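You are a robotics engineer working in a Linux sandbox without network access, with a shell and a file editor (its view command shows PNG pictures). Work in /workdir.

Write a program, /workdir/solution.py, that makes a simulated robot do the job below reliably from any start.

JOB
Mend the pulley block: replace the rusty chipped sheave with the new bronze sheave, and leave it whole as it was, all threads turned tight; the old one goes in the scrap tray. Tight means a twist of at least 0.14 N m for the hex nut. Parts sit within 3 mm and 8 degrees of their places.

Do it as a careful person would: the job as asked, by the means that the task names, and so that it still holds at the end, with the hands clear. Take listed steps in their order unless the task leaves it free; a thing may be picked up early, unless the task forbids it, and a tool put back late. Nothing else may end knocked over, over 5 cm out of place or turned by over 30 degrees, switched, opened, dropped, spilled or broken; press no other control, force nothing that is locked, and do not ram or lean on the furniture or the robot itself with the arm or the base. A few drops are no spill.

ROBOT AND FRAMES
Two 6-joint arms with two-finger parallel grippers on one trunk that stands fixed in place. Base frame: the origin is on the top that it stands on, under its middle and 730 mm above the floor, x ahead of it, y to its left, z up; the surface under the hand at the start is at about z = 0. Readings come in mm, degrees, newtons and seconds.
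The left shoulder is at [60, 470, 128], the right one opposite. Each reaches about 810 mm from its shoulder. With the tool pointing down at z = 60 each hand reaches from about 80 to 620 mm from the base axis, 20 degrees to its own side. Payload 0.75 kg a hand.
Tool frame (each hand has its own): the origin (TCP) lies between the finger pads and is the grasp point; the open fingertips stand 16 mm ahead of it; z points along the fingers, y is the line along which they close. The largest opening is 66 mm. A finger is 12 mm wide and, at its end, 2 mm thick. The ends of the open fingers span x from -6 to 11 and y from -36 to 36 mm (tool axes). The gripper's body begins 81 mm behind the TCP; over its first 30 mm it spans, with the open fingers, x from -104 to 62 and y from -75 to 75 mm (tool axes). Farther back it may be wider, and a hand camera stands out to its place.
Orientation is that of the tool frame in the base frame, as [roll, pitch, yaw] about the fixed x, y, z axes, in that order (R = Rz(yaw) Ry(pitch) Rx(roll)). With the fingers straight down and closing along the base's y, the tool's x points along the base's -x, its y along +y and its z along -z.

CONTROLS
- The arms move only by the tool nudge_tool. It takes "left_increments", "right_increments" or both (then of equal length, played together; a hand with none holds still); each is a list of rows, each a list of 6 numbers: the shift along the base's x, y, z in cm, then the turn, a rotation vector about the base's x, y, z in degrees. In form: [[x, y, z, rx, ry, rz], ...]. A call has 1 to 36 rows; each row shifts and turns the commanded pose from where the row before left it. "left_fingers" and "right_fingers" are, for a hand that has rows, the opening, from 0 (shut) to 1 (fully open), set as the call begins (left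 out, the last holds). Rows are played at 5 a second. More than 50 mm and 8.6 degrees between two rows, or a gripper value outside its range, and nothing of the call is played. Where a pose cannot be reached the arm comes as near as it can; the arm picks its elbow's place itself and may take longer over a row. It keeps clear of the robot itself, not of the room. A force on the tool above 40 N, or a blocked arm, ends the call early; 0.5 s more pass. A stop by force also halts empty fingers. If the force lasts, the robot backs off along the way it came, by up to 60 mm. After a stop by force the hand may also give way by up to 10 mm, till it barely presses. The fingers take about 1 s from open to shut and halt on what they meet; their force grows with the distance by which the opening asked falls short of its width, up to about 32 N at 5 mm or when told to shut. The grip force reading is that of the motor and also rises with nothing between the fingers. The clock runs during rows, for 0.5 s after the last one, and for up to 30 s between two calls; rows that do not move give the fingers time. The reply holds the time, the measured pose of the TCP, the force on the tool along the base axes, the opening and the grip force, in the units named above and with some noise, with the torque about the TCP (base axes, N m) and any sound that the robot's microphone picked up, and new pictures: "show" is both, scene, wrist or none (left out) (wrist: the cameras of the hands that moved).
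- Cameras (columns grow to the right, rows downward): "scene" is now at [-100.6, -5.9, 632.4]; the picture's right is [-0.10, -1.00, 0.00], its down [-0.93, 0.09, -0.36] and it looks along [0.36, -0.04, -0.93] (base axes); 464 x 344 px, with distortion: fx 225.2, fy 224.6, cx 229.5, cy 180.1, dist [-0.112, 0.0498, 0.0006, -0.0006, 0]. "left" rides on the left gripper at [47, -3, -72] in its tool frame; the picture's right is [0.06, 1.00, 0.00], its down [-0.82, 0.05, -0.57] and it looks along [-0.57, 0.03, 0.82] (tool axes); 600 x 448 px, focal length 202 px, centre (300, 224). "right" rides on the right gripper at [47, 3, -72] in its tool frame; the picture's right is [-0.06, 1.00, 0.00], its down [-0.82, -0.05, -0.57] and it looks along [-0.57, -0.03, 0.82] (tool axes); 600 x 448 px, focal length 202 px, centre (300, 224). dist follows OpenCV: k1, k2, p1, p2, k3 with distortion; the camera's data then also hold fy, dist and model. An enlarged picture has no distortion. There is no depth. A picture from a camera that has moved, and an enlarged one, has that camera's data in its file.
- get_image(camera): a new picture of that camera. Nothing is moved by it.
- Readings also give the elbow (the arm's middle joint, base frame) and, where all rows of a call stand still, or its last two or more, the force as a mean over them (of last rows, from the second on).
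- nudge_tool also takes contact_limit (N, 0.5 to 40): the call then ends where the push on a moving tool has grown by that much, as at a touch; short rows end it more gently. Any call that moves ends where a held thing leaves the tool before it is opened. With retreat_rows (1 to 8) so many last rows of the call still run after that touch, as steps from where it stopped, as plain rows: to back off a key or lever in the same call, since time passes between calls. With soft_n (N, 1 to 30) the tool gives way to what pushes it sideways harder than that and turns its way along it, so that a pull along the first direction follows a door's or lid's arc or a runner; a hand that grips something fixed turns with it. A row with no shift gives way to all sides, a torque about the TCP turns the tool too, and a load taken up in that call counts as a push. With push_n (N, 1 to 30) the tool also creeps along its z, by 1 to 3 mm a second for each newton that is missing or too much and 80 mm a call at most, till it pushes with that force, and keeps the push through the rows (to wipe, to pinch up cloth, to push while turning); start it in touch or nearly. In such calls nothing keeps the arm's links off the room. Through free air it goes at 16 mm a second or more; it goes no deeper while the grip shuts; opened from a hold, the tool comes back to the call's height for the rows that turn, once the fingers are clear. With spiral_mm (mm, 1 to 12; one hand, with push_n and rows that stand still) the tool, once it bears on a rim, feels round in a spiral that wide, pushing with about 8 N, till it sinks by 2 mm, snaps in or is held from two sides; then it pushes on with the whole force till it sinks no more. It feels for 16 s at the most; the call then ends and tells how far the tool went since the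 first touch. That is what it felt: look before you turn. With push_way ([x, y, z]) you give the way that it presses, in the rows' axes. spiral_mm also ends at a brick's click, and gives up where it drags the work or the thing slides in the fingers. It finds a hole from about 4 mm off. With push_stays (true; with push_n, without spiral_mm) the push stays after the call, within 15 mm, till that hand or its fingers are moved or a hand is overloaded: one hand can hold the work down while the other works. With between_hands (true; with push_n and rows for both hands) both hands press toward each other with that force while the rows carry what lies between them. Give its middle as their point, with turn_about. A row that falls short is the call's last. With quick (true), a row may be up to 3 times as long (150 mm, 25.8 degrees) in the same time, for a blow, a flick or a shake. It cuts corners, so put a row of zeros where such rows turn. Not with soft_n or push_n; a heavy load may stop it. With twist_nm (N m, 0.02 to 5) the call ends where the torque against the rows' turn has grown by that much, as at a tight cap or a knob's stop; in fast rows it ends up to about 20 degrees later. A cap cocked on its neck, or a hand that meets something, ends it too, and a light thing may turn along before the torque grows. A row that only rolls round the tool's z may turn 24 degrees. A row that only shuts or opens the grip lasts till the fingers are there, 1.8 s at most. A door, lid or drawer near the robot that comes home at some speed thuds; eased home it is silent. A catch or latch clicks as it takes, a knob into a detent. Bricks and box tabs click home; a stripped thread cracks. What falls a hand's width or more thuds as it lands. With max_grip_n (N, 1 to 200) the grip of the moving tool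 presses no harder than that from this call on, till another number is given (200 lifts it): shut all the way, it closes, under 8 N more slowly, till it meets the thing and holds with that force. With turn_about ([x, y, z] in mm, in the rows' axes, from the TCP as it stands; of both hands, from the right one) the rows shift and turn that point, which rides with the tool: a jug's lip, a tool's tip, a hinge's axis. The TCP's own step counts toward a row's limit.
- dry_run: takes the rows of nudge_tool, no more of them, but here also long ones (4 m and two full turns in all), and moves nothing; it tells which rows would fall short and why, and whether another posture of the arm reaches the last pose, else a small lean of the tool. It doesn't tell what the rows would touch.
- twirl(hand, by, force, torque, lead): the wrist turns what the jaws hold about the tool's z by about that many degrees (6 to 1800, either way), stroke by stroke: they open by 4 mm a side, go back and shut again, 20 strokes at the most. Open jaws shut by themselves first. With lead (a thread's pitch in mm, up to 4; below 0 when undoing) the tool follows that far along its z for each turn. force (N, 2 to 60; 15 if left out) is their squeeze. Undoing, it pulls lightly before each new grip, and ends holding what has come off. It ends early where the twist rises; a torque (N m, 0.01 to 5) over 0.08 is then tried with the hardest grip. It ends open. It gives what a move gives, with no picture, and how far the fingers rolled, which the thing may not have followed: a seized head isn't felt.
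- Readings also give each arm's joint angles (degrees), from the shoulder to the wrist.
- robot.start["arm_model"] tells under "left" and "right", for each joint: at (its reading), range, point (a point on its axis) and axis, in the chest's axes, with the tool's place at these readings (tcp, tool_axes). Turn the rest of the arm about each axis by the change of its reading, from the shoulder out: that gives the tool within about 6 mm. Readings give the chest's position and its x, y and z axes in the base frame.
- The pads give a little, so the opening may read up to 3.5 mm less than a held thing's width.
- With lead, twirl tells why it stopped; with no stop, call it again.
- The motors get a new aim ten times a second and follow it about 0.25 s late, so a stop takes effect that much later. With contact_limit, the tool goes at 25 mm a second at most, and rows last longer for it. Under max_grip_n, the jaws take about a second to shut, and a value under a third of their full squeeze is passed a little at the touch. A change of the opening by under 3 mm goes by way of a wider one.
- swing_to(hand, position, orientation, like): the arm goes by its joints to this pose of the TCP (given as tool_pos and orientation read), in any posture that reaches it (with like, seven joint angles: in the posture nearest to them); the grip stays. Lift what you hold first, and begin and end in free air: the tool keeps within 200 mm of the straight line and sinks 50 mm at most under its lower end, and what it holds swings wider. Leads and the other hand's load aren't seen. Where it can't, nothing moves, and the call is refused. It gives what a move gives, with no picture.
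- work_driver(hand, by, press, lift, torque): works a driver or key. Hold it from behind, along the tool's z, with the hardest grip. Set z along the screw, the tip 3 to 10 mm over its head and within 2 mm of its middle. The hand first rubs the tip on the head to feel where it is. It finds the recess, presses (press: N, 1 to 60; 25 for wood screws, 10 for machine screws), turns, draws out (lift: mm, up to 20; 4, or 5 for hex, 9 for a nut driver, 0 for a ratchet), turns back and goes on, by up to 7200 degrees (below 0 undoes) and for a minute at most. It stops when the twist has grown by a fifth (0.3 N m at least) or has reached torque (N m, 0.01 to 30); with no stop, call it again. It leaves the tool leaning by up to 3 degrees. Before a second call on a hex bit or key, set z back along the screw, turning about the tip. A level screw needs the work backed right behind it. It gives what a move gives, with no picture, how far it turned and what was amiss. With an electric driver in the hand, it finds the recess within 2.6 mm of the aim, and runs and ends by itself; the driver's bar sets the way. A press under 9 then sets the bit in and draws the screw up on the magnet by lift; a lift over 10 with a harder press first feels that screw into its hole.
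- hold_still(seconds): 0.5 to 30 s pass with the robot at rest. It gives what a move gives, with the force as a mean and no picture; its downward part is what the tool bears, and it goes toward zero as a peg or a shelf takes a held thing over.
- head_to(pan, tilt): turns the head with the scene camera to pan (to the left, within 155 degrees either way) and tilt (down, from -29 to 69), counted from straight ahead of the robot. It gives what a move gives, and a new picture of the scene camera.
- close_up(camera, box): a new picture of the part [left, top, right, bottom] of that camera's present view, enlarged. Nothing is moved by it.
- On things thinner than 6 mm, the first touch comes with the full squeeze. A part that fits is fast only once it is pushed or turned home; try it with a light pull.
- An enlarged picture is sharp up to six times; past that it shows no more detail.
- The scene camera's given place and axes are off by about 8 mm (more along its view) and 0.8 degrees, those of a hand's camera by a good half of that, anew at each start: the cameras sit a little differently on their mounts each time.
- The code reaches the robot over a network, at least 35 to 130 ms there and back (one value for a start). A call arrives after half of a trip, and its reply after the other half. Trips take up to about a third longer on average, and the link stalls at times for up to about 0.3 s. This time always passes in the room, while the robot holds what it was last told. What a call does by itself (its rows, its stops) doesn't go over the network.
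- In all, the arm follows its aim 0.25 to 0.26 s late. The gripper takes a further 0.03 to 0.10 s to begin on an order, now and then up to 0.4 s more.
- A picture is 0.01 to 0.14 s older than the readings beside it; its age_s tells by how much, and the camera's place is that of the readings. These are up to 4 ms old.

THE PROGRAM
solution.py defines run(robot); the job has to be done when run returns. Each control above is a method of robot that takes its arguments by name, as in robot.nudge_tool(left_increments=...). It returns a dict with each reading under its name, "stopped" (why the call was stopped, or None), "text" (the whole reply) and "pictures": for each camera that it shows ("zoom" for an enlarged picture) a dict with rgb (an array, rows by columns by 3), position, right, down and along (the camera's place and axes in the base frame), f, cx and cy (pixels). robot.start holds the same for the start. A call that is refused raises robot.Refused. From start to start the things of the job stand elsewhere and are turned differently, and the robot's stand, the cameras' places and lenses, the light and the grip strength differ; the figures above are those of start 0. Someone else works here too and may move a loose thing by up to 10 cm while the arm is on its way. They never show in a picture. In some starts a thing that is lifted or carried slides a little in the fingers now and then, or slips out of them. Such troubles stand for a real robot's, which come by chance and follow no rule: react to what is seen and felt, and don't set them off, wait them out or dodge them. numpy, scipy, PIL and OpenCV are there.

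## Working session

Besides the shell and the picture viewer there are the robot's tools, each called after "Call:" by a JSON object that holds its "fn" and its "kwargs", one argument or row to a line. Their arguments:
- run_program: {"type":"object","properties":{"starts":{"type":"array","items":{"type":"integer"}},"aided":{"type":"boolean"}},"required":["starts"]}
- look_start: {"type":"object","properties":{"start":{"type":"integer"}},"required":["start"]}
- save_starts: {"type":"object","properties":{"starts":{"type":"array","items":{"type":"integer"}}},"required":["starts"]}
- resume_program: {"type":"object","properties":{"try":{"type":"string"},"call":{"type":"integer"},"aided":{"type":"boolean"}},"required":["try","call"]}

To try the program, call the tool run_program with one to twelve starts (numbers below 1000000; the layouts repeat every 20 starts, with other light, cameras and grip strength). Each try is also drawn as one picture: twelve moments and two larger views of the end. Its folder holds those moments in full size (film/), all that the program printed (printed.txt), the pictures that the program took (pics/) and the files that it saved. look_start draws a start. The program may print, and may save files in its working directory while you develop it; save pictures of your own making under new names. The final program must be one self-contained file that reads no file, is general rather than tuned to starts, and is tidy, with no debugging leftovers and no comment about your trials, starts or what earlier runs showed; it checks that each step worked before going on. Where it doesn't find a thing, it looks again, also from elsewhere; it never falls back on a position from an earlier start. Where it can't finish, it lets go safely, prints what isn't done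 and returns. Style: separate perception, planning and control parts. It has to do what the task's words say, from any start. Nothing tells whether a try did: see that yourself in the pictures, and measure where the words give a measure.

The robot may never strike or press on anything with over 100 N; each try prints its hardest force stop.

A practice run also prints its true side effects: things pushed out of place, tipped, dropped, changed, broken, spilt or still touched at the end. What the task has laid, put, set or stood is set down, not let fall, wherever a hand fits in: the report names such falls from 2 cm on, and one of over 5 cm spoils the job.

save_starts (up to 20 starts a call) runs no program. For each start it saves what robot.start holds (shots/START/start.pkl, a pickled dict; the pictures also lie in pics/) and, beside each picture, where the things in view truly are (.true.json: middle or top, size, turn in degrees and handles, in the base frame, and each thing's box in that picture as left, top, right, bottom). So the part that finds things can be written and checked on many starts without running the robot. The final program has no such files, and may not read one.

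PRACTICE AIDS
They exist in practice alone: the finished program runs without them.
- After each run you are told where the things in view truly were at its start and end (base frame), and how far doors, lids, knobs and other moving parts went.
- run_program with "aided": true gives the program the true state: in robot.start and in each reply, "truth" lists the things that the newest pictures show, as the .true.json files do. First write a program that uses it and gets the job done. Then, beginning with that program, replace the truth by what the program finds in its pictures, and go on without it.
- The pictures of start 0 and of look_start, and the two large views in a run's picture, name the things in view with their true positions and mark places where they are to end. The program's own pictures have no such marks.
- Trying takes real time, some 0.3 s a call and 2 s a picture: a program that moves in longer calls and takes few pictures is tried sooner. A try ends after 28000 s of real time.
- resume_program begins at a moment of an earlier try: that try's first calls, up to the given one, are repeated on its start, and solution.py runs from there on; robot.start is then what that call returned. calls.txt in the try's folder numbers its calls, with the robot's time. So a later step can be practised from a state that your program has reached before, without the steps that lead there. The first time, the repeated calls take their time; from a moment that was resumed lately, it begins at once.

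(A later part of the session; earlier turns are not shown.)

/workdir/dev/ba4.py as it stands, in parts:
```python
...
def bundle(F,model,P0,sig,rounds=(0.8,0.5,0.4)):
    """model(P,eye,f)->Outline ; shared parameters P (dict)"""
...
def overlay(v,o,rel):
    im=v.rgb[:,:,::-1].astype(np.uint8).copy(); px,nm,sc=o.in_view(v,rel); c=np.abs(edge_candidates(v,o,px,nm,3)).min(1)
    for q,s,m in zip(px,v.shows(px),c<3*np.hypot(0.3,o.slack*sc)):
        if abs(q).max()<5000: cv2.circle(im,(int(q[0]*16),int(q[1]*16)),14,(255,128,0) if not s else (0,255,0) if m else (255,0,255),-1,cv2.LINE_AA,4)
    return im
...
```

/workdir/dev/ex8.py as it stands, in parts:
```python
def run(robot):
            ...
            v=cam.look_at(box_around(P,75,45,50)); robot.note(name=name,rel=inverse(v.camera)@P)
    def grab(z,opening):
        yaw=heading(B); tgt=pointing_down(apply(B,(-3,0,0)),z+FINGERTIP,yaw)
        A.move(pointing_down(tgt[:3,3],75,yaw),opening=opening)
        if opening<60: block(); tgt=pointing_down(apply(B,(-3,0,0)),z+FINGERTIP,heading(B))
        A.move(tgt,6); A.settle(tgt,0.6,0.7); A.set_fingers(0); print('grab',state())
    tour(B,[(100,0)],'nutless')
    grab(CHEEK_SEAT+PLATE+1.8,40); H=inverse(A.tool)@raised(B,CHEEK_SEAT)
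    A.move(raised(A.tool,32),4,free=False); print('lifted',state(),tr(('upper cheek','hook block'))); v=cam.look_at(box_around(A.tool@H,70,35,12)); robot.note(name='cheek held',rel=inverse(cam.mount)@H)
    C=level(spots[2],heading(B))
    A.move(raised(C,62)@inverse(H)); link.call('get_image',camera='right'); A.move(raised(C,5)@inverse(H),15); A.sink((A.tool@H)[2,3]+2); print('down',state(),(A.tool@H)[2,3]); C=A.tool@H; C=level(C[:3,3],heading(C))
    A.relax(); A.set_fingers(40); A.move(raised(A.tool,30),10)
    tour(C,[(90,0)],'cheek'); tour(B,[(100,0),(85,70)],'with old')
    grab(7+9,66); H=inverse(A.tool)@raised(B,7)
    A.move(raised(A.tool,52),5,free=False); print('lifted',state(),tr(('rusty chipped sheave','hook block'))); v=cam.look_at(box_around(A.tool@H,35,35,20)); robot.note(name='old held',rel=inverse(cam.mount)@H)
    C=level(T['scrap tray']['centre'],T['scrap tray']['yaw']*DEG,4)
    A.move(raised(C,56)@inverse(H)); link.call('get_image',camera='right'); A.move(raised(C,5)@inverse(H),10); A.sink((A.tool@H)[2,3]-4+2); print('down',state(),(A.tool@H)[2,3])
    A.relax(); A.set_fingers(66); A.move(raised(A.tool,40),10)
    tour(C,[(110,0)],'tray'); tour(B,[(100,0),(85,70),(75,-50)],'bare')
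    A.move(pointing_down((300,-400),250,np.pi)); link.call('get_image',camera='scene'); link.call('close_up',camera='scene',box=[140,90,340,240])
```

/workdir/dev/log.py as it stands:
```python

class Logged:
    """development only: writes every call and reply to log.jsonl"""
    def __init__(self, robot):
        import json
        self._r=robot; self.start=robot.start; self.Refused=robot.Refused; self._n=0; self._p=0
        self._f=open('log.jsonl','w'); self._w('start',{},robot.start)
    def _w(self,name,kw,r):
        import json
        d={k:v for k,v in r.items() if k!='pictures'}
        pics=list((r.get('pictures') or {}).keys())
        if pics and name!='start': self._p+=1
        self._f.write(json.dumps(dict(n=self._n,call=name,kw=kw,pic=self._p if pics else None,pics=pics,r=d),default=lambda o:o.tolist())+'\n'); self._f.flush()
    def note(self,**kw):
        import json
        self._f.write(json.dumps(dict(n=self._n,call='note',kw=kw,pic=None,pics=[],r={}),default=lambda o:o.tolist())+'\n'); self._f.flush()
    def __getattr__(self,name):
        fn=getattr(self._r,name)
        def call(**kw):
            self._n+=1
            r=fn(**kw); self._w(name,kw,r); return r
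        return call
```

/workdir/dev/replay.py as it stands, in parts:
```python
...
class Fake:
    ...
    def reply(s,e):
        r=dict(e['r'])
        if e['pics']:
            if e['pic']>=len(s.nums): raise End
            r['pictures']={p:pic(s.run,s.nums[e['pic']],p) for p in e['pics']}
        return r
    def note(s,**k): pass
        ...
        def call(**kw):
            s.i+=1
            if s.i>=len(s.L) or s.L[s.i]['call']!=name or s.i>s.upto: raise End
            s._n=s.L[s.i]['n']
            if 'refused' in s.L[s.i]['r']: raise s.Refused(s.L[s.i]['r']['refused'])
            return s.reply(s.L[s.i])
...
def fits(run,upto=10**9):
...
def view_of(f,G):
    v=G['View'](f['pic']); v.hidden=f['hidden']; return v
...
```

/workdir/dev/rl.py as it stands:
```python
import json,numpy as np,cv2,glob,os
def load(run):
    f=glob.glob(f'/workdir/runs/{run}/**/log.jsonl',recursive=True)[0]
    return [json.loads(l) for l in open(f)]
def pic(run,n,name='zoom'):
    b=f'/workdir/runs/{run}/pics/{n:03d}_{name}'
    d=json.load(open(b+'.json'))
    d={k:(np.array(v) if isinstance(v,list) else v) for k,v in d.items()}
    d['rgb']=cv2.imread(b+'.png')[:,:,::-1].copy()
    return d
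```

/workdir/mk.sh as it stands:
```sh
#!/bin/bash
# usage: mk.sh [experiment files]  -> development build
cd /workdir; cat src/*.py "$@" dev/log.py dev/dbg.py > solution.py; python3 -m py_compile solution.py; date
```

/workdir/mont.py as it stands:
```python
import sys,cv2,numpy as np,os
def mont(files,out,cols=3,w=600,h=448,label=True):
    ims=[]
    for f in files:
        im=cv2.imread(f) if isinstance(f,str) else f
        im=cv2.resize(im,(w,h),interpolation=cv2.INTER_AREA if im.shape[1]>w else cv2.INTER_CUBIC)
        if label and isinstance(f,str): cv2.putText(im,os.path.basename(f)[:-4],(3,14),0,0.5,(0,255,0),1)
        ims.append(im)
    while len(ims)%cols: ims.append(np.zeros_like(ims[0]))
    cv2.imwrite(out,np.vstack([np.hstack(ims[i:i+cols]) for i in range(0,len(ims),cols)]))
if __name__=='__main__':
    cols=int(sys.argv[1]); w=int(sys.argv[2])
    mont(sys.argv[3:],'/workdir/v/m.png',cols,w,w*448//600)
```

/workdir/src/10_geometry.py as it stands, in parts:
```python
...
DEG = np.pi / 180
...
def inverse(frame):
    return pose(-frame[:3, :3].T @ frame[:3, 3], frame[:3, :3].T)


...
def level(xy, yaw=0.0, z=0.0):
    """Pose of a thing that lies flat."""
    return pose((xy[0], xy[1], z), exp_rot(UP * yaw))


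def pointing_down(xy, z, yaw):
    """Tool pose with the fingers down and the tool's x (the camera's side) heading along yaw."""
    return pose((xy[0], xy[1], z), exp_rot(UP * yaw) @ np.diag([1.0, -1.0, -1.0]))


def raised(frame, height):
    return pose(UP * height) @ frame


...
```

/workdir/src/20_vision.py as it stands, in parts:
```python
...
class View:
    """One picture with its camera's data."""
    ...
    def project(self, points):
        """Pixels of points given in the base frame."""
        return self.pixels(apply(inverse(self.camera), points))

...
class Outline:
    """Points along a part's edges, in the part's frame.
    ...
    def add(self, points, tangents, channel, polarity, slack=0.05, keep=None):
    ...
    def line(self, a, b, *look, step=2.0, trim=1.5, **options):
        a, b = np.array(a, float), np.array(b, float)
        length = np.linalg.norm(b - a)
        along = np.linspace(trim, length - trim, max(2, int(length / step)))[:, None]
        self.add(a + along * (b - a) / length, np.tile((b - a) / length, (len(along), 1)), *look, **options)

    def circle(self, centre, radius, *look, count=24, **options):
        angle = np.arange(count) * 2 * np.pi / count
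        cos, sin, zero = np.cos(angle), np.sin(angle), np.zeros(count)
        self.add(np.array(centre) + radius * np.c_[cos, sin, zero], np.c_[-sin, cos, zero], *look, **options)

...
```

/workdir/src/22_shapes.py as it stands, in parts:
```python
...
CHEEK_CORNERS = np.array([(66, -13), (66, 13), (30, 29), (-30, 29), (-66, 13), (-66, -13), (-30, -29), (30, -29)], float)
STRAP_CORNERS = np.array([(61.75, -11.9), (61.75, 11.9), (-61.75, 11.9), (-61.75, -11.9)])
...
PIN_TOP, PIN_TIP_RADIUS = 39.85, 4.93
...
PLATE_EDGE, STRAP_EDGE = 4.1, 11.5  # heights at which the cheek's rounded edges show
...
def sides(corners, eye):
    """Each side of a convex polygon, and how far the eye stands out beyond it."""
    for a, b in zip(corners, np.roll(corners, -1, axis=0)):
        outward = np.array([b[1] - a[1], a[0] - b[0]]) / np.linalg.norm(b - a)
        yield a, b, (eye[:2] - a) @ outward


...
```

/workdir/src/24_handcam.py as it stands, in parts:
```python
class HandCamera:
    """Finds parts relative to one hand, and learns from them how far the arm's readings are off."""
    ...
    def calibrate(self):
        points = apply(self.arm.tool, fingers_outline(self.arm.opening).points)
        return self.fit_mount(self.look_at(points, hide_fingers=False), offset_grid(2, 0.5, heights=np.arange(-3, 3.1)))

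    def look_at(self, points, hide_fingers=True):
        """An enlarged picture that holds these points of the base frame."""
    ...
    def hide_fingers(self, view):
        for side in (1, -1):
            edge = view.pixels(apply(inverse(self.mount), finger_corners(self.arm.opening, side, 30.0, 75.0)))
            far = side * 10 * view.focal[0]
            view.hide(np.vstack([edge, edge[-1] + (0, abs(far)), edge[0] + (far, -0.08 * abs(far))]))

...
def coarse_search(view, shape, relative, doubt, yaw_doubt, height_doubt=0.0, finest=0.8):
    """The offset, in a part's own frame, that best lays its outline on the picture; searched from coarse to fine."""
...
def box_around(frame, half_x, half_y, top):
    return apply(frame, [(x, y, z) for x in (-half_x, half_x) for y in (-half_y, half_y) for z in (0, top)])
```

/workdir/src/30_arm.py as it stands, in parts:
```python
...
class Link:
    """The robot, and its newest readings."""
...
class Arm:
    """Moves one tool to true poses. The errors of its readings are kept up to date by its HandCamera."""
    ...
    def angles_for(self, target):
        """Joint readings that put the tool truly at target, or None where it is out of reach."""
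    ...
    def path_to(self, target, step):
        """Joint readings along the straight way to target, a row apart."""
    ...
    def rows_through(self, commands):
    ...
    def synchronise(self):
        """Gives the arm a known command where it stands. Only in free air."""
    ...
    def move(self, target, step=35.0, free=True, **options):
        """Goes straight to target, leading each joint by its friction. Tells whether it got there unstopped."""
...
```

View /workdir/v/m.png

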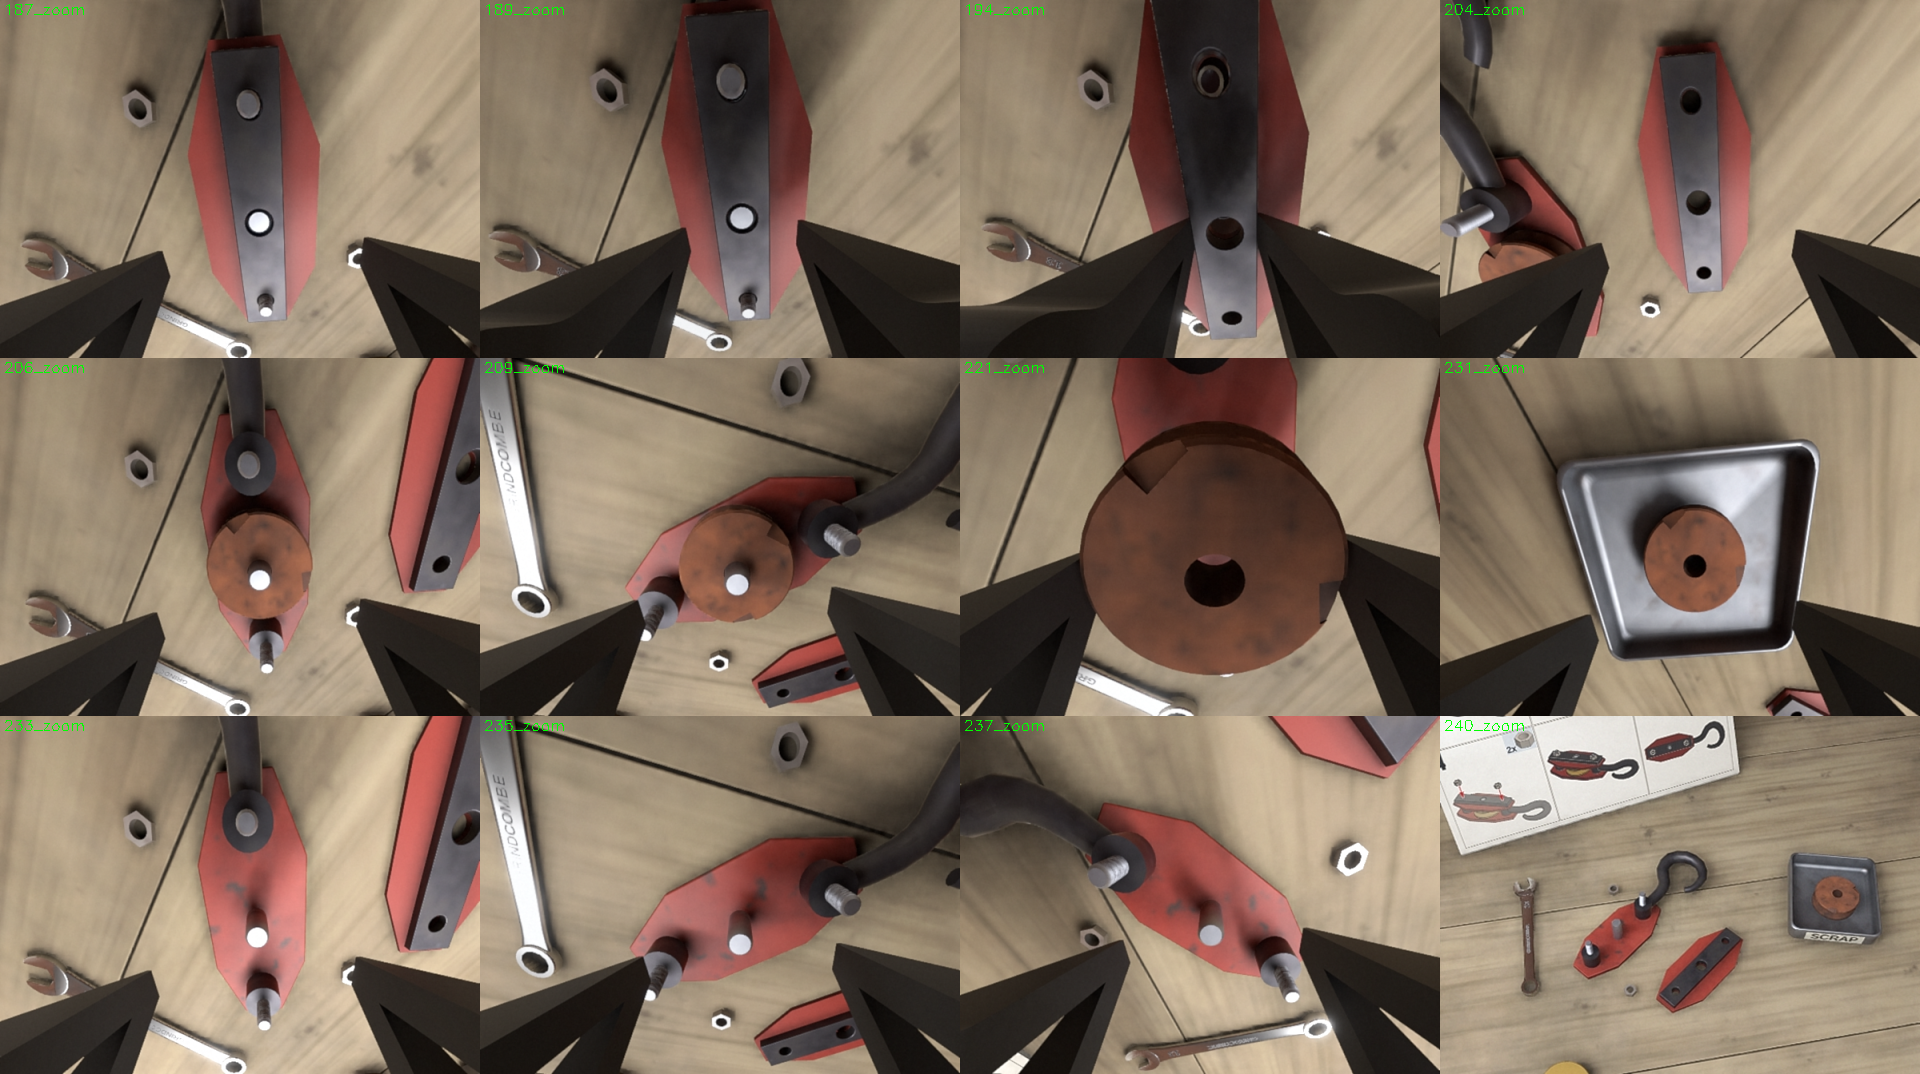

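```bash
cd /workdir; grep -A1 -e ^grab runs/009_start{3,19}/out.txt | grep move | cut -c1-170;  grep -A2 -e '^lifted w [25]' runs/009_start{3,19}/out.txt | grep move | cut -c1-170
cat > dev/ba5.py <<'E'
from ba4 import *
from replay import *
import mont
A=[]
for run in ('009_start3','009_start19'):
    L=load(run); Fk=Fake(run)
    f0=[f for f in fits(run,6) if f['n']==5][0]; mount=inverse(f0['rel'])
    for e in L:
        if 'right_gripper_width' in e['r']: w=e['r']['right_gripper_width']
        if e['call']=='close_up': last=e
        if e['call']=='note':
            p=Fk.reply(last)['pictures']['zoom']; v=View(p)
            class C: pass
            c=C(); c.mount=mount; c.arm=C(); c.arm.opening=w; HandCamera.hide_fingers(c,v)
            A.append(dict(run=run,n=e['n'],shape=e['kw']['name'],rel=np.array(e['kw']['rel']),pic=p,hidden=v.hidden))
pickle.dump(A,open('/tmp/f2.pkl','wb'))
def clear_of(eye,*cyl):
    def keep(pts):
        ok=np.ones(len(pts),bool)
        for x,r,z0,z1 in cyl:
            for z in np.linspace(z0,z1,7):
                at=pts[:,:2]+(eye[:2]-pts[:,:2])*((z-pts[:,2])/(eye[2]-pts[:,2]))[:,None]
                ok&=(z<=pts[:,2])|(np.hypot(at[:,0]-x,at[:,1])>r+1)
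        return ok
    return keep
def base(P,eye,f):
    o=Outline(); cyl=[(e*46,11,5,28.5) for e in(-1,1)]+[(e*46,4,28.5,50.5) for e in(-1,1)]+[(0,6,5,40)]+[(x,8,12,22) for x in (60,68,76)]
    if f['shape']=='with old': cyl.append((0,28,7,27)); o.circle((0,0,P['zsh']),P['rsh'],'grey',0,count=60,keep=clear_of(eye,*cyl[:5]))
    k=clear_of(eye,*cyl)
    for a,b,beyond in sides(CHEEK_CORNERS,eye):
        z=P['zt'] if beyond<0 else P['zb']; o.line((*a,z),(*b,z),'red',1,keep=lambda p:k(p*(1,1,0)+(0,0,3)),slack=0.05 if beyond<0 else 0.2)
    o.circle((0,0,PIN_TOP),PIN_TIP_RADIUS,'grey',0)
    for e in(-1,1):
        o.circle((e*46,0,P['zst']),P['rst'],'grey',0,count=16)
        o.circle((e*46,0,P['zsp']),P['rsp'],'grey',0,count=36,keep=lambda p:clear_of(eye,*cyl[2:4])(np.round(p)))
    return o
def cheek(P,eye,f):
    o=Outline()
    for a,b,beyond in sides(CHEEK_CORNERS,eye):
        z=PLATE_EDGE if beyond<0 else P['zb']; o.line((*a,z),(*b,z),'red',1,slack=0.05 if beyond<0 else 0.2)
    for a,b,beyond in sides(STRAP_CORNERS,eye): o.line((*a,STRAP_EDGE),(*b,STRAP_EDGE),'red',-1)
    o.circle((0,0,P['zh']),P['r0'],'grey',0,count=30)
    for e in(-1,1): o.circle((e*46,0,P['zh']),P['r1'],'grey',0)
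    return o
def sheave(P,eye,f):
    o=Outline(); o.circle((0,0,19.5),27.8,'grey',0,count=80); o.circle((0,0,P['z']),P['r'],'grey',0,count=30); return o
def tray(P,eye,f):
    o=Outline(); a,b=P['a'],P['b']
    for p,q,_ in sides(np.array([(a,-b),(a,b),(-a,b),(-a,-b)]),eye): o.line((*p,25.5),(*q,25.5),'warm',-1,trim=12,step=2.07)
    return o
ims=[]
for shapes,model,P0 in ((('with old','bare'),base,dict(zt=4.1,zb=2.5,zst=50.4,rst=3.27,zsp=28.5,rsp=11,zsh=27,rsh=27.8)),(('cheek','cheek held'),cheek,dict(zb=2.5,zh=12,r0=6.6,r1=4.8)),(('old held',),sheave,dict(z=20,r=6.5)),(('tray',),tray,dict(a=55,b=60))):
    F=[f for f in A if f['shape'] in shapes]
    for f in F: f['rel']=f['rel']@coarse_search(view_of(f,globals()),lambda eye:model(P0,eye,f),f['rel'],12,6*DEG)
    P,R,V=bundle(F,model,P0,dict(zt=3,zb=3),(2,1.5,1,0.8,0.5,0.4))
    print([round((inverse(r)[2,3]-inverse(f['rel'])[2,3]),1) for r,f in zip(R,F)])
    ims+=[overlay(v,model(P,inverse(r)[:3,3],f),r) for v,r,f in zip(V,R,F) if f['run'].endswith('t3')]
mont.mont(ims,'/workdir/v/m.png',3,600,448)
E
PYTHONPATH=.:dev python3 dev/ba5.py
```

```text
runs/009_start3/out.txt-   [155] r move to [221.  -34.5  82.7] err [-0.2 -2.5 -7.1] [-1.1  0.6  0. ] F [-2.  -3.9 -7.5] w 23.8 
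runs/009_start3/out.txt-   [176] r move to [220.8 -34.6  84.5] err [-1.9 -2.8 -5.8] [-1.   0.4  0.1] F [ 0.  -0.6 -4.7] w 55.1 
runs/009_start19/out.txt-   [161] r move to [272.9 -14.2  83.3] err [-0.4 -1.3 -7.2] [-0.8  0.5  0.1] F [-2.1 -2.8 -6.4] w 23.6 
runs/009_start19/out.txt-   [185] r move to [272.9 -13.4  84.2] err [-1.  -0.  -6.4] [-0.6  0.3  0.2] F [ 2.4  3.4 -3.1] w 55.2 
runs/009_start3/out.txt-   [158] r move to [330.3 -87.9  84.2] err [ 0.1 -4.9 -4.6] [-0.8  0.6  0.1] F [-0.4 -1.3 -4.7] w 23.8 
runs/009_start3/out.txt-   [160] r move to [330.3 -87.9  27.2] err [-0.8 -0.2 -1.4] [ 0.1 -0.1 -0.2] F [ 4.3  6.9 -3.5] w 23.8 
runs/009_start3/out.txt-   [179] r move to [ 354.7 -226.1   85.5] err [ 0.2  0.5 -2.7] [-0.4  0.6 -0.1] F [ 1.7  2.3 -3.2] w 55.1 
runs/009_start3/out.txt-   [181] r move to [ 354.7 -226.1   34.5] err [-0.4 -1.4  1.3] [-0.3  0.1  0.3] F [ 1.6  1.1 -1.1] w 55.1 
runs/009_start19/out.txt-   [164] r move to [ 212.9 -108.    84.8] err [ 1.3  2.1 -3.8] [-0.5  0.1  0.3] F [ 3.3  8.3 -2.3] w 23.6 
runs/009_start19/out.txt-   [166] r move to [ 212.9 -108.    27.8] err [ 0.8  0.8 -0.3] [-0.   0.   0.1] F [ 2.2  5.  -2.1] w 23.6 
runs/009_start19/out.txt-   [188] r move to [ 281.  -294.7   85.2] err [-3.2  2.  -2.5] [-0.1  0.2 -0.2] F [ 2.4  2.2 -3.1] w 55.2 
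runs/009_start19/out.txt-   [190] r move to [ 281.  -294.7   34.2] err [0.5 0.1 0.3] [-0.   0.3 -0.1] F [ 4.   2.9 -1. ] w 55.2 Traceback (most recent call last):
  File "/workdir/dev/ba5.py", line 1, in <module>
    from ba4 import *
  File "/workdir/dev/ba4.py", line 2, in <module>
    exec(''.join(open(f).read() for f in sorted(glob.glob('src/*.py'))))
    ~~~~^^^^^^^^^^^^^^^^^^^^^^^^^^^^^^^^^^^^^^^^^^^^^^^^^^^^^^^^^^^^^^^^
  File "<string>", line 1, in <module>
ModuleNotFoundError: No module named 'cv2'
```

View /workdir/v/m.png

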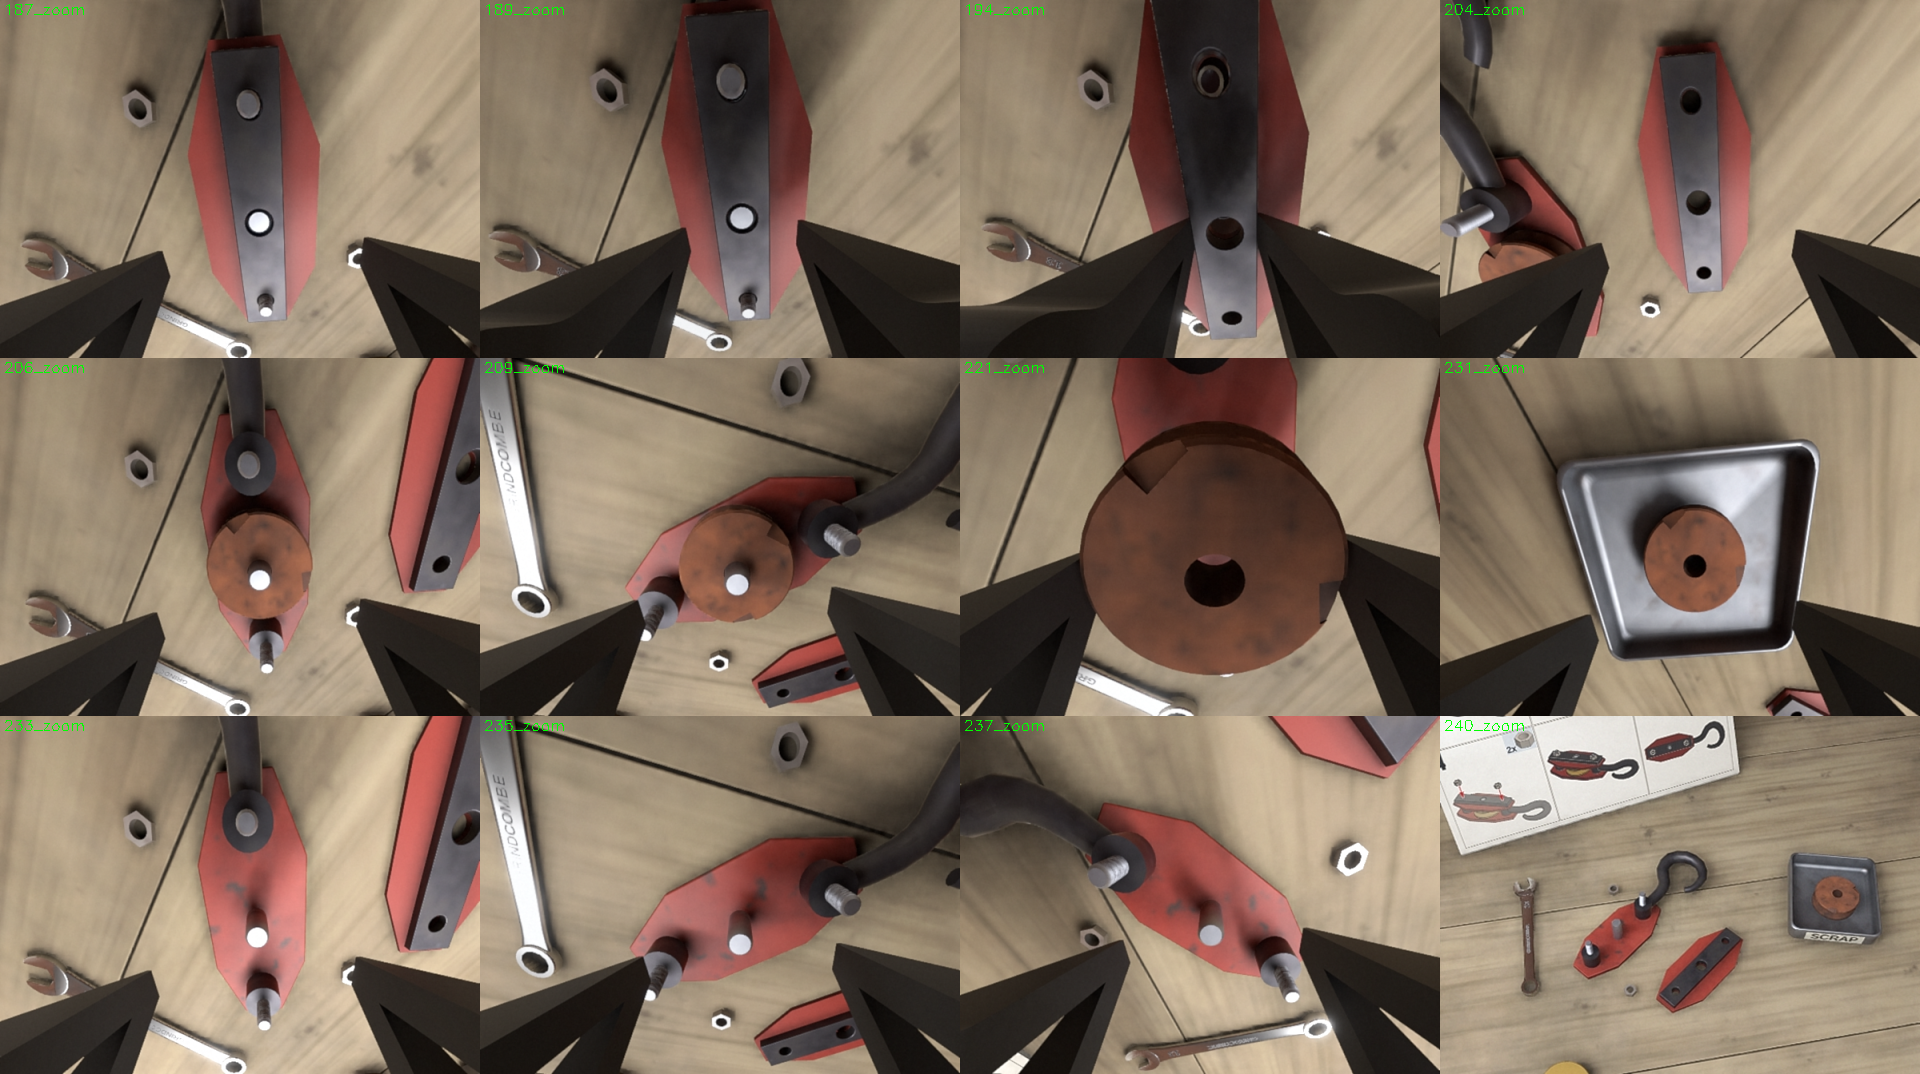

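```bash
cd /workdir; PYTHONPATH=$PYTHONPATH:.:dev python3 dev/ba5.py
```

```text
median resid 0.061 zt=6.32±0.12 zb=4.85±0.62 zst=51.11±0.11 rst=3.04±0.02 zsp=28.39±0.12 rsp=10.99±0.02 zsh=25.78±0.18 rsh=28.10±0.04
[np.float64(0.3), np.float64(0.2), np.float64(0.3), np.float64(0.3), np.float64(0.2), np.float64(0.6), np.float64(0.2), np.float64(0.4), np.float64(0.4), np.float64(0.3)]
median resid 0.078 zb=2.50±3.00 zh=12.13±0.10 r0=6.85±0.04 r1=4.80±0.03
[np.float64(0.2), np.float64(-0.9), np.float64(0.5), np.float64(0.2)]
median resid 0.032 z=20.52±0.11 r=6.34±0.03
[np.float64(0.2), np.float64(0.3)]
median resid 0.055 a=55.00±1.00 b=60.00±0.99
[np.float64(0.1), np.float64(-0.5)]
```

View /workdir/v/m.png

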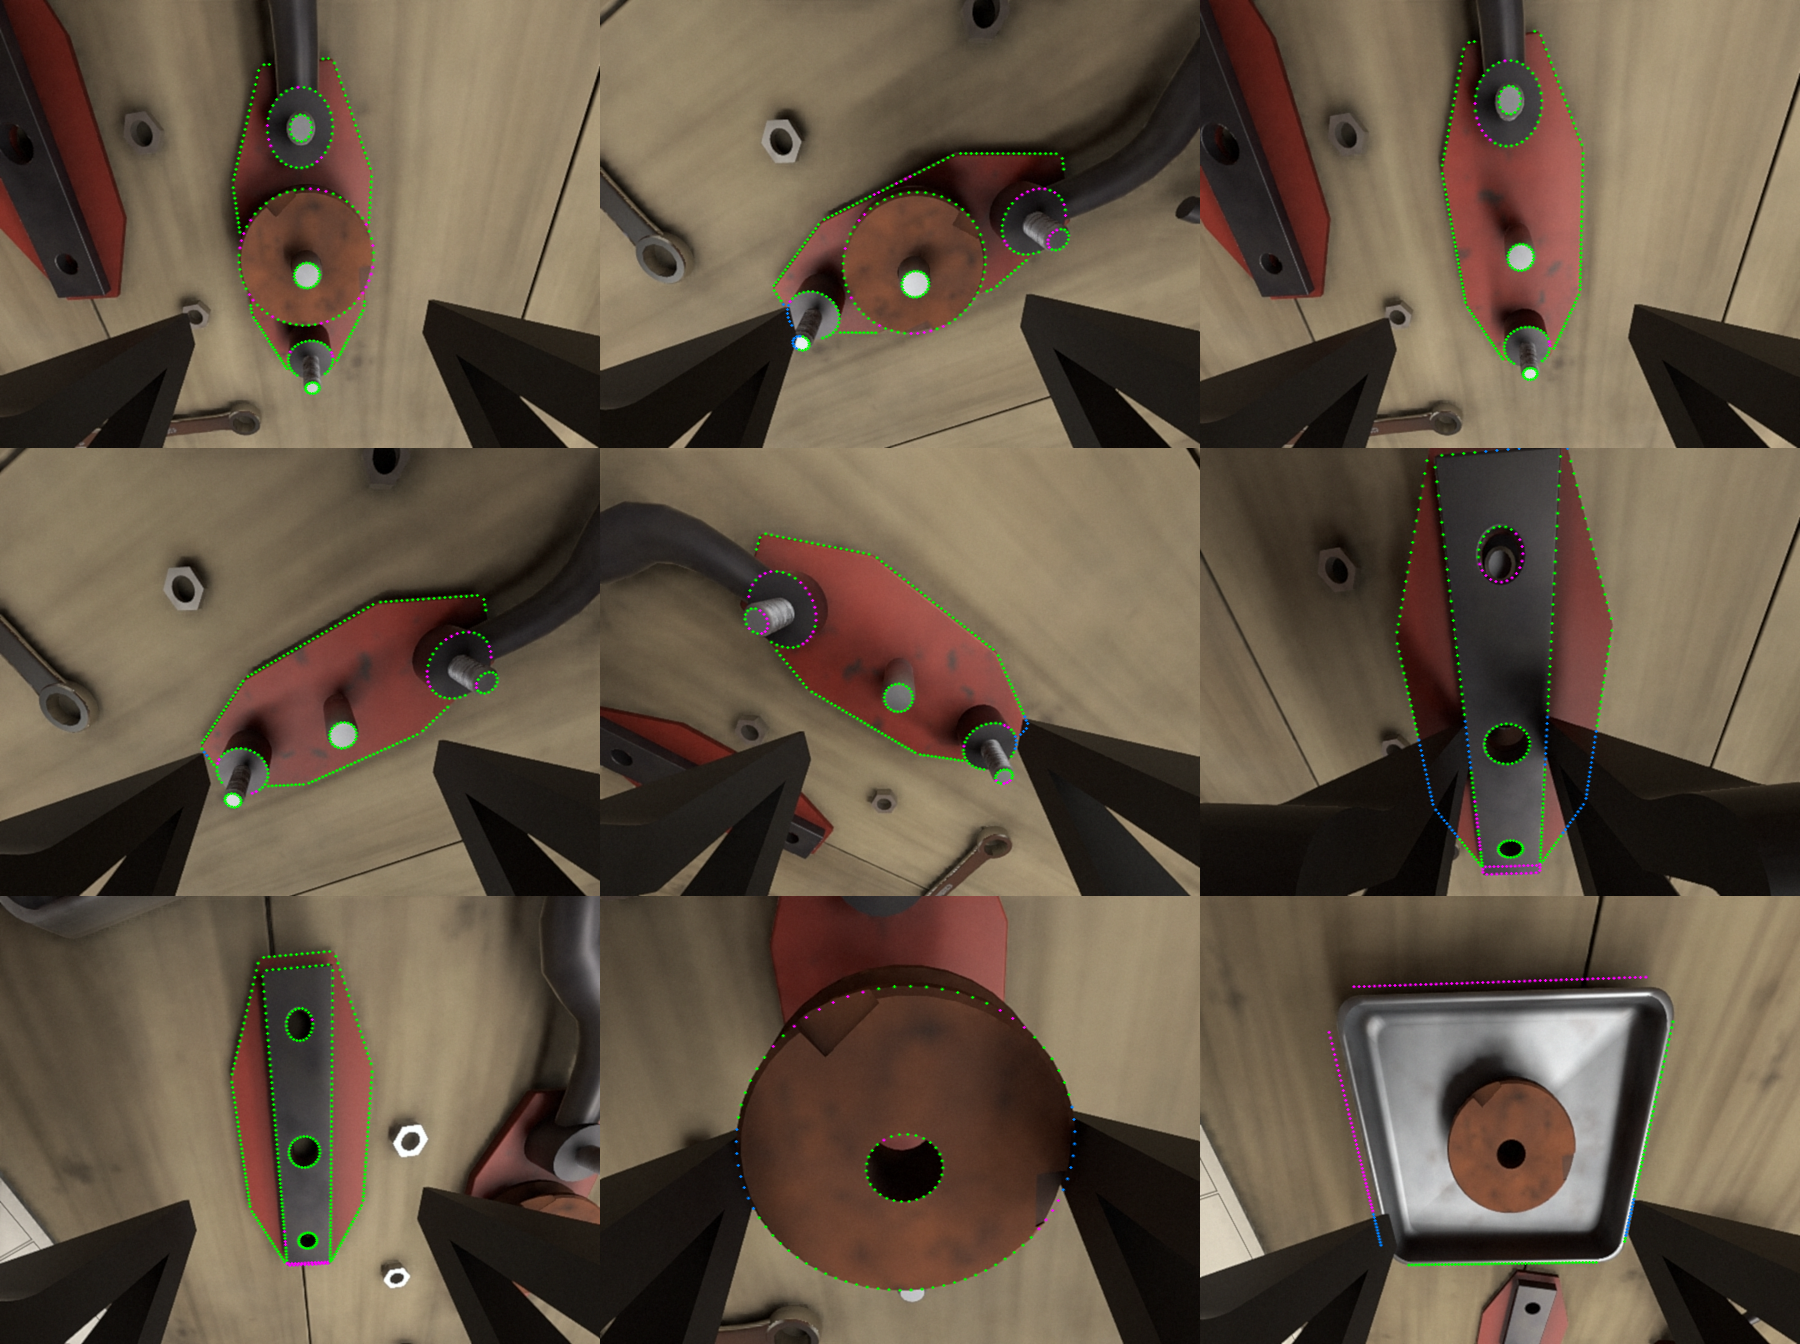

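```bash
cd /workdir; cat > dev/ex9.py <<'E'
def run(robot):
    import re
    link=Link(robot)
    T={t['name']:t for t in robot.start['truth']}
    L=Arm(link,'left'); A=Arm(link,'right'); cam=HandCamera(link,L); camr=HandCamera(link,A)
    L.synchronise(); A.synchronise()
    A.move(pointing_down((290,-390),230,np.pi)); L.move(pointing_down((290,390),230,np.pi))
    v=View(link.call('get_image',camera='scene')['pictures']['scene'])
    for n in ('upper cheek','new bronze sheave','scrap tray'):
        p=v.project(np.array(T[n]['centre'])); link.call('close_up',camera='scene',box=[int(p[0]-40),int(p[1]-30),int(p[0]+40),int(p[1]+30)])
    if T['upper cheek']['centre'][0]==112:
      for arm,xy,z in [(L,(122,39),58),(A,(122,39),58),(L,(91,70),20),(L,(80,40),20),(L,(135,50),58),(L,(100,297),20),(L,(90,330),20),(A,(115,-251),25)]:
        out=''; why=set()
        for yaw in range(-180,180,20):
            tgt=pointing_down(xy,z,yaw*DEG); q=arm.angles_for(tgt)
            if q is None: out+='?'; continue
            path=arm.path_to(tgt,45); rows=arm.rows_through([arm.command]+list(path[1:]))
            if len(rows)>36: rows=[np.sum(rows[i:i+2],0) for i in range(0,len(rows),2)]
            t=robot.dry_run(**{arm.side+'_increments':[list(map(float,r)) for r in rows]})['text']
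            ok='short' not in t or 'no row' in t.lower(); out+='.' if ok else 'X'; why.add(re.sub(r'[-\d.]+','#',t)[:150])
        q=arm.angles_for(pointing_down(xy,z,1))
        print(arm.side,xy,out,None if q is None else q/DEG,list(why)[:3])
    for arm,c,n,zs in ((L,cam,'new bronze sheave',(90,50)),(A,camr,'scrap tray',(90,60))):
        P=level(T[n]['centre'],T[n]['yaw']*DEG)
        for z in zs:
            arm.move(pointing_down(P[:3,3],z,np.pi*0.8 if arm is L else -0.8*np.pi))
            if z==90: c.calibrate()
            v=c.look_at(box_around(P,*((45,45) if arm is L else (80,80)),25)); robot.note(name=n,rel=inverse(v.camera)@P,mount=c.mount)
        arm.move(raised(arm.tool,50)); arm.move(pointing_down((290,390 if arm is L else -390),230,np.pi))
E
./mk.sh dev/ex9.py; python3 mont.py 2 800 runs/009_start3/film/$(ls runs/009_start3/film | sed -n 3p) runs/009_start3/film/$(ls runs/009_start3/film | sed -n 8p)
```

```text
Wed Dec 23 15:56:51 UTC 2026
```

Call:
{"fn": "run_program", "kwargs": {
  "starts": [0,15,1],
  "aided": true
}}

```text
start 0: the program ran to its end; ended at 45 s after 159 calls; force stops 0; side effects: none; picture: runs/010_start0/film.png
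truly, at the start (base frame, mm): hook block middle [125.0, 39.0, 26.0], turned -77.0 degrees; new bronze sheave middle [305.0, -16.0, 10.0], turned -66.0 degrees; upper cheek middle [112.0, 84.0, 35.0], turned -77.0 degrees; scrap top [190.0, -181.0, 4.0], turned -59.0 degrees; pulley block leaflet middle [552.0, 92.0, 133.0], turned -89.0 degrees; scrap tray middle [190.0, -181.0, 13.0], turned -59.0 degrees; spanner middle [336.0, 217.0, 4.0], turned -6.0 degrees
truly, at the end (base frame, mm): hook block middle [125.0, 39.0, 26.0], turned -77.0 degrees; new bronze sheave middle [305.0, -16.0, 10.0], turned -66.0 degrees; upper cheek middle [112.0, 84.0, 35.0], turned -77.0 degrees; scrap top [190.0, -181.0, 4.0], turned -59.0 degrees; spanner middle [336.0, 217.0, 4.0], turned -6.0 degrees; scrap tray middle [190.0, -181.0, 13.0], turned -59.0 degrees; hank of rope middle [620.0, 480.0, 44.0], turned -78.0 degrees; pulley block leaflet middle [552.0, 92.0, 133.0], turned -89.0 degrees
no clear posture reaches the last po"]
right (115, -251) .............?.... [  75.86   -9.32  143.4    -0.02   45.87 -161.46] ['every row is in reach']
cpu 5.6

start 15: the program ran to its end; ended at 27 s after 22 calls; force stops 0; side effects: none; picture: runs/010_start15/film.png
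truly, at the start (base frame, mm): hook block middle [173.0, -12.0, 26.0], turned -59.0 degrees; new bronze sheave middle [100.0, 297.0, 10.0], turned 7.0 degrees; upper cheek middle [147.0, 27.0, 35.0], turned -59.0 degrees; scrap top [241.0, -260.0, 4.0], turned -110.0 degrees; pulley block leaflet middle [478.0, -4.0, 133.0], turned -89.0 degrees; scrap tray middle [241.0, -260.0, 13.0], turned -110.0 degrees; spanner middle [197.0, 143.0, 4.0], turned 5.0 degrees
truly, at the end (base frame, mm): hook block middle [173.0, -12.0, 26.0], turned -59.0 degrees; new bronze sheave middle [100.0, 297.0, 10.0], turned 7.0 degrees; upper cheek middle [147.0, 27.0, 35.0], turned -59.0 degrees; scrap top [241.0, -260.0, 4.0], turned -110.0 degrees; scrap tray middle [241.0, -260.0, 13.0], turned -110.0 degrees; spanner middle [197.0, 143.0, 4.0], turned 5.0 degrees; hank of rope middle [620.0, 430.0, 44.0], turned -78.0 degrees
cpu 1.1

start 1: the program ran to its end; ended at 28 s after 22 calls; force stops 0; side effects: none; picture: runs/010_start1/film.png
truly, at the start (base frame, mm): hook block middle [324.0, -54.0, 26.0], turned -117.0 degrees; new bronze sheave middle [199.0, 251.0, 10.0], turned 140.0 degrees; upper cheek middle [344.0, -11.0, 35.0], turned -117.0 degrees; hex nut middle [365.0, 29.0, 44.0], turned -117.0 degrees; hex nut middle [323.0, -52.0, 44.0], turned -117.0 degrees; rusty chipped sheave middle [344.0, -12.0, 17.0], turned -117.0 degrees; scrap top [115.0, -251.0, 4.0], turned -52.0 degrees; spanner middle [300.0, 147.0, 4.0], turned 0.0 degrees; scrap tray middle [115.0, -251.0, 13.0], turned -52.0 degrees; pulley block leaflet middle [610.0, -55.0, 133.0], turned -98.0 degrees
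truly, at the end (base frame, mm): hook block middle [324.0, -54.0, 26.0], turned -117.0 degrees; new bronze sheave middle [199.0, 251.0, 10.0], turned 140.0 degrees; upper cheek middle [344.0, -11.0, 35.0], turned -117.0 degrees; hex nut middle [365.0, 29.0, 44.0], turned -117.0 degrees; hex nut middle [323.0, -52.0, 44.0], turned -117.0 degrees; rusty chipped sheave middle [344.0, -12.0, 17.0], turned -117.0 degrees; scrap top [115.0, -251.0, 4.0], turned -52.0 degrees; scrap tray middle [115.0, -251.0, 13.0], turned -52.0 degrees; spanner middle [300.0, 147.0, 4.0], turned 0.0 degrees; hank of rope middle [670.0, 380.0, 44.0], turned -78.0 degrees
cpu 0.9
```

```bash
cd /workdir; grep -v '^   ' runs/010_start0/out.txt | cut -c1-260; grep -h move runs/010_start{15,1}/out.txt | cut -c1-120 | sed -n '3,4p;17,18p';  python3 mont.py 4 480 runs/009_start3/film/$(ls runs/009_start3/film | sed -n 3p) runs/009_start3/film/$(ls runs/009_start3/film | sed -n 8p) runs/010_start15/film/$(ls runs/010_start15/film | sed -n 6p) $(ls runs/010_start15/pics/*zoom.png | sed -n '1,3p;5,6p;8p') $(ls runs/010_start0/pics/*zoom.png | sed -n '6p')  $(ls runs/010_start1/pics/*zoom.png | sed -n '6p;9p')
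```

```text
left (122, 39) .....?............ [ 81.81  21.24  94.04  -0.03  64.74 -40.92] ['every row is in reach']
right (122, 39) .............?.... [  83.04   35.66   69.64   -0.02   74.66 -154.3 ] ['every row is in reach']
left (91, 70) .....?....XX...... [ 85.57  19.27 105.64  -0.03  55.13 -37.16] ['every row is in reach', "left hand would fall short: row # (row #: the arm would meet the robot's body; short by # mm and # degrees; no clear posture reaches the last pose fro"]
left (80, 40) ....XXXXXXXX.XXXXX [ 87.33  23.84  98.03  -0.03  58.15 -35.4 ] ["left hand would fall short: row #, # (row #: the arm would meet the robot's body; short by # mm and # degrees; no clear posture reaches the last pose ", 'every row is in reach', "le
left (135, 50) .....?............ [ 79.87  19.75  96.42  -0.04  63.85 -42.86] ['every row is in reach']
left (100, 297) .....?............ [ 76.99 -17.72 152.7   -0.05  45.06 -45.73] ['every row is in reach']
left (90, 330) XXXXX?XXXXXXXX.XXX [ 77.91 -25.7  158.62  -0.04  47.11 -44.81] ["left hand would fall short: row #, #, #, #, #, # (row #: the arm would meet the robot's body; short by # mm and # degrees; no clear posture reaches th", 'every row is in reach', "l
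right (115, -251) .............?.... [  75.86   -9.32  143.4    -0.02   45.87 -161.46] ['every row is in reach']
cpu 5.6
   [9] l move to [100. 297.  90.] err [-0.2  0.3  2.6] [-0.3 -0.   0.3] F [ 0.7  0.4 -0.3] w 65.9 
   [12] l move to [100. 297.  50.] err [-0.  -0.   0.7] [-0.1  0.   0.1] F [-0.3 -0.2  0.5] w 65.9 
   [16] r move to [ 115. -251.   90.] err [ 0.5 -0.7  0.2] [ 0.1 -0.2 -0.2] F [ 1.1 -0.1  1.4] w 66.1 
   [19] r move to [ 115. -251.   60.] err [-0.6 -0.6  0.3] [ 0.1  0.2 -0.1] F [-1.6 -2.7  0.4] w 66.1 
```

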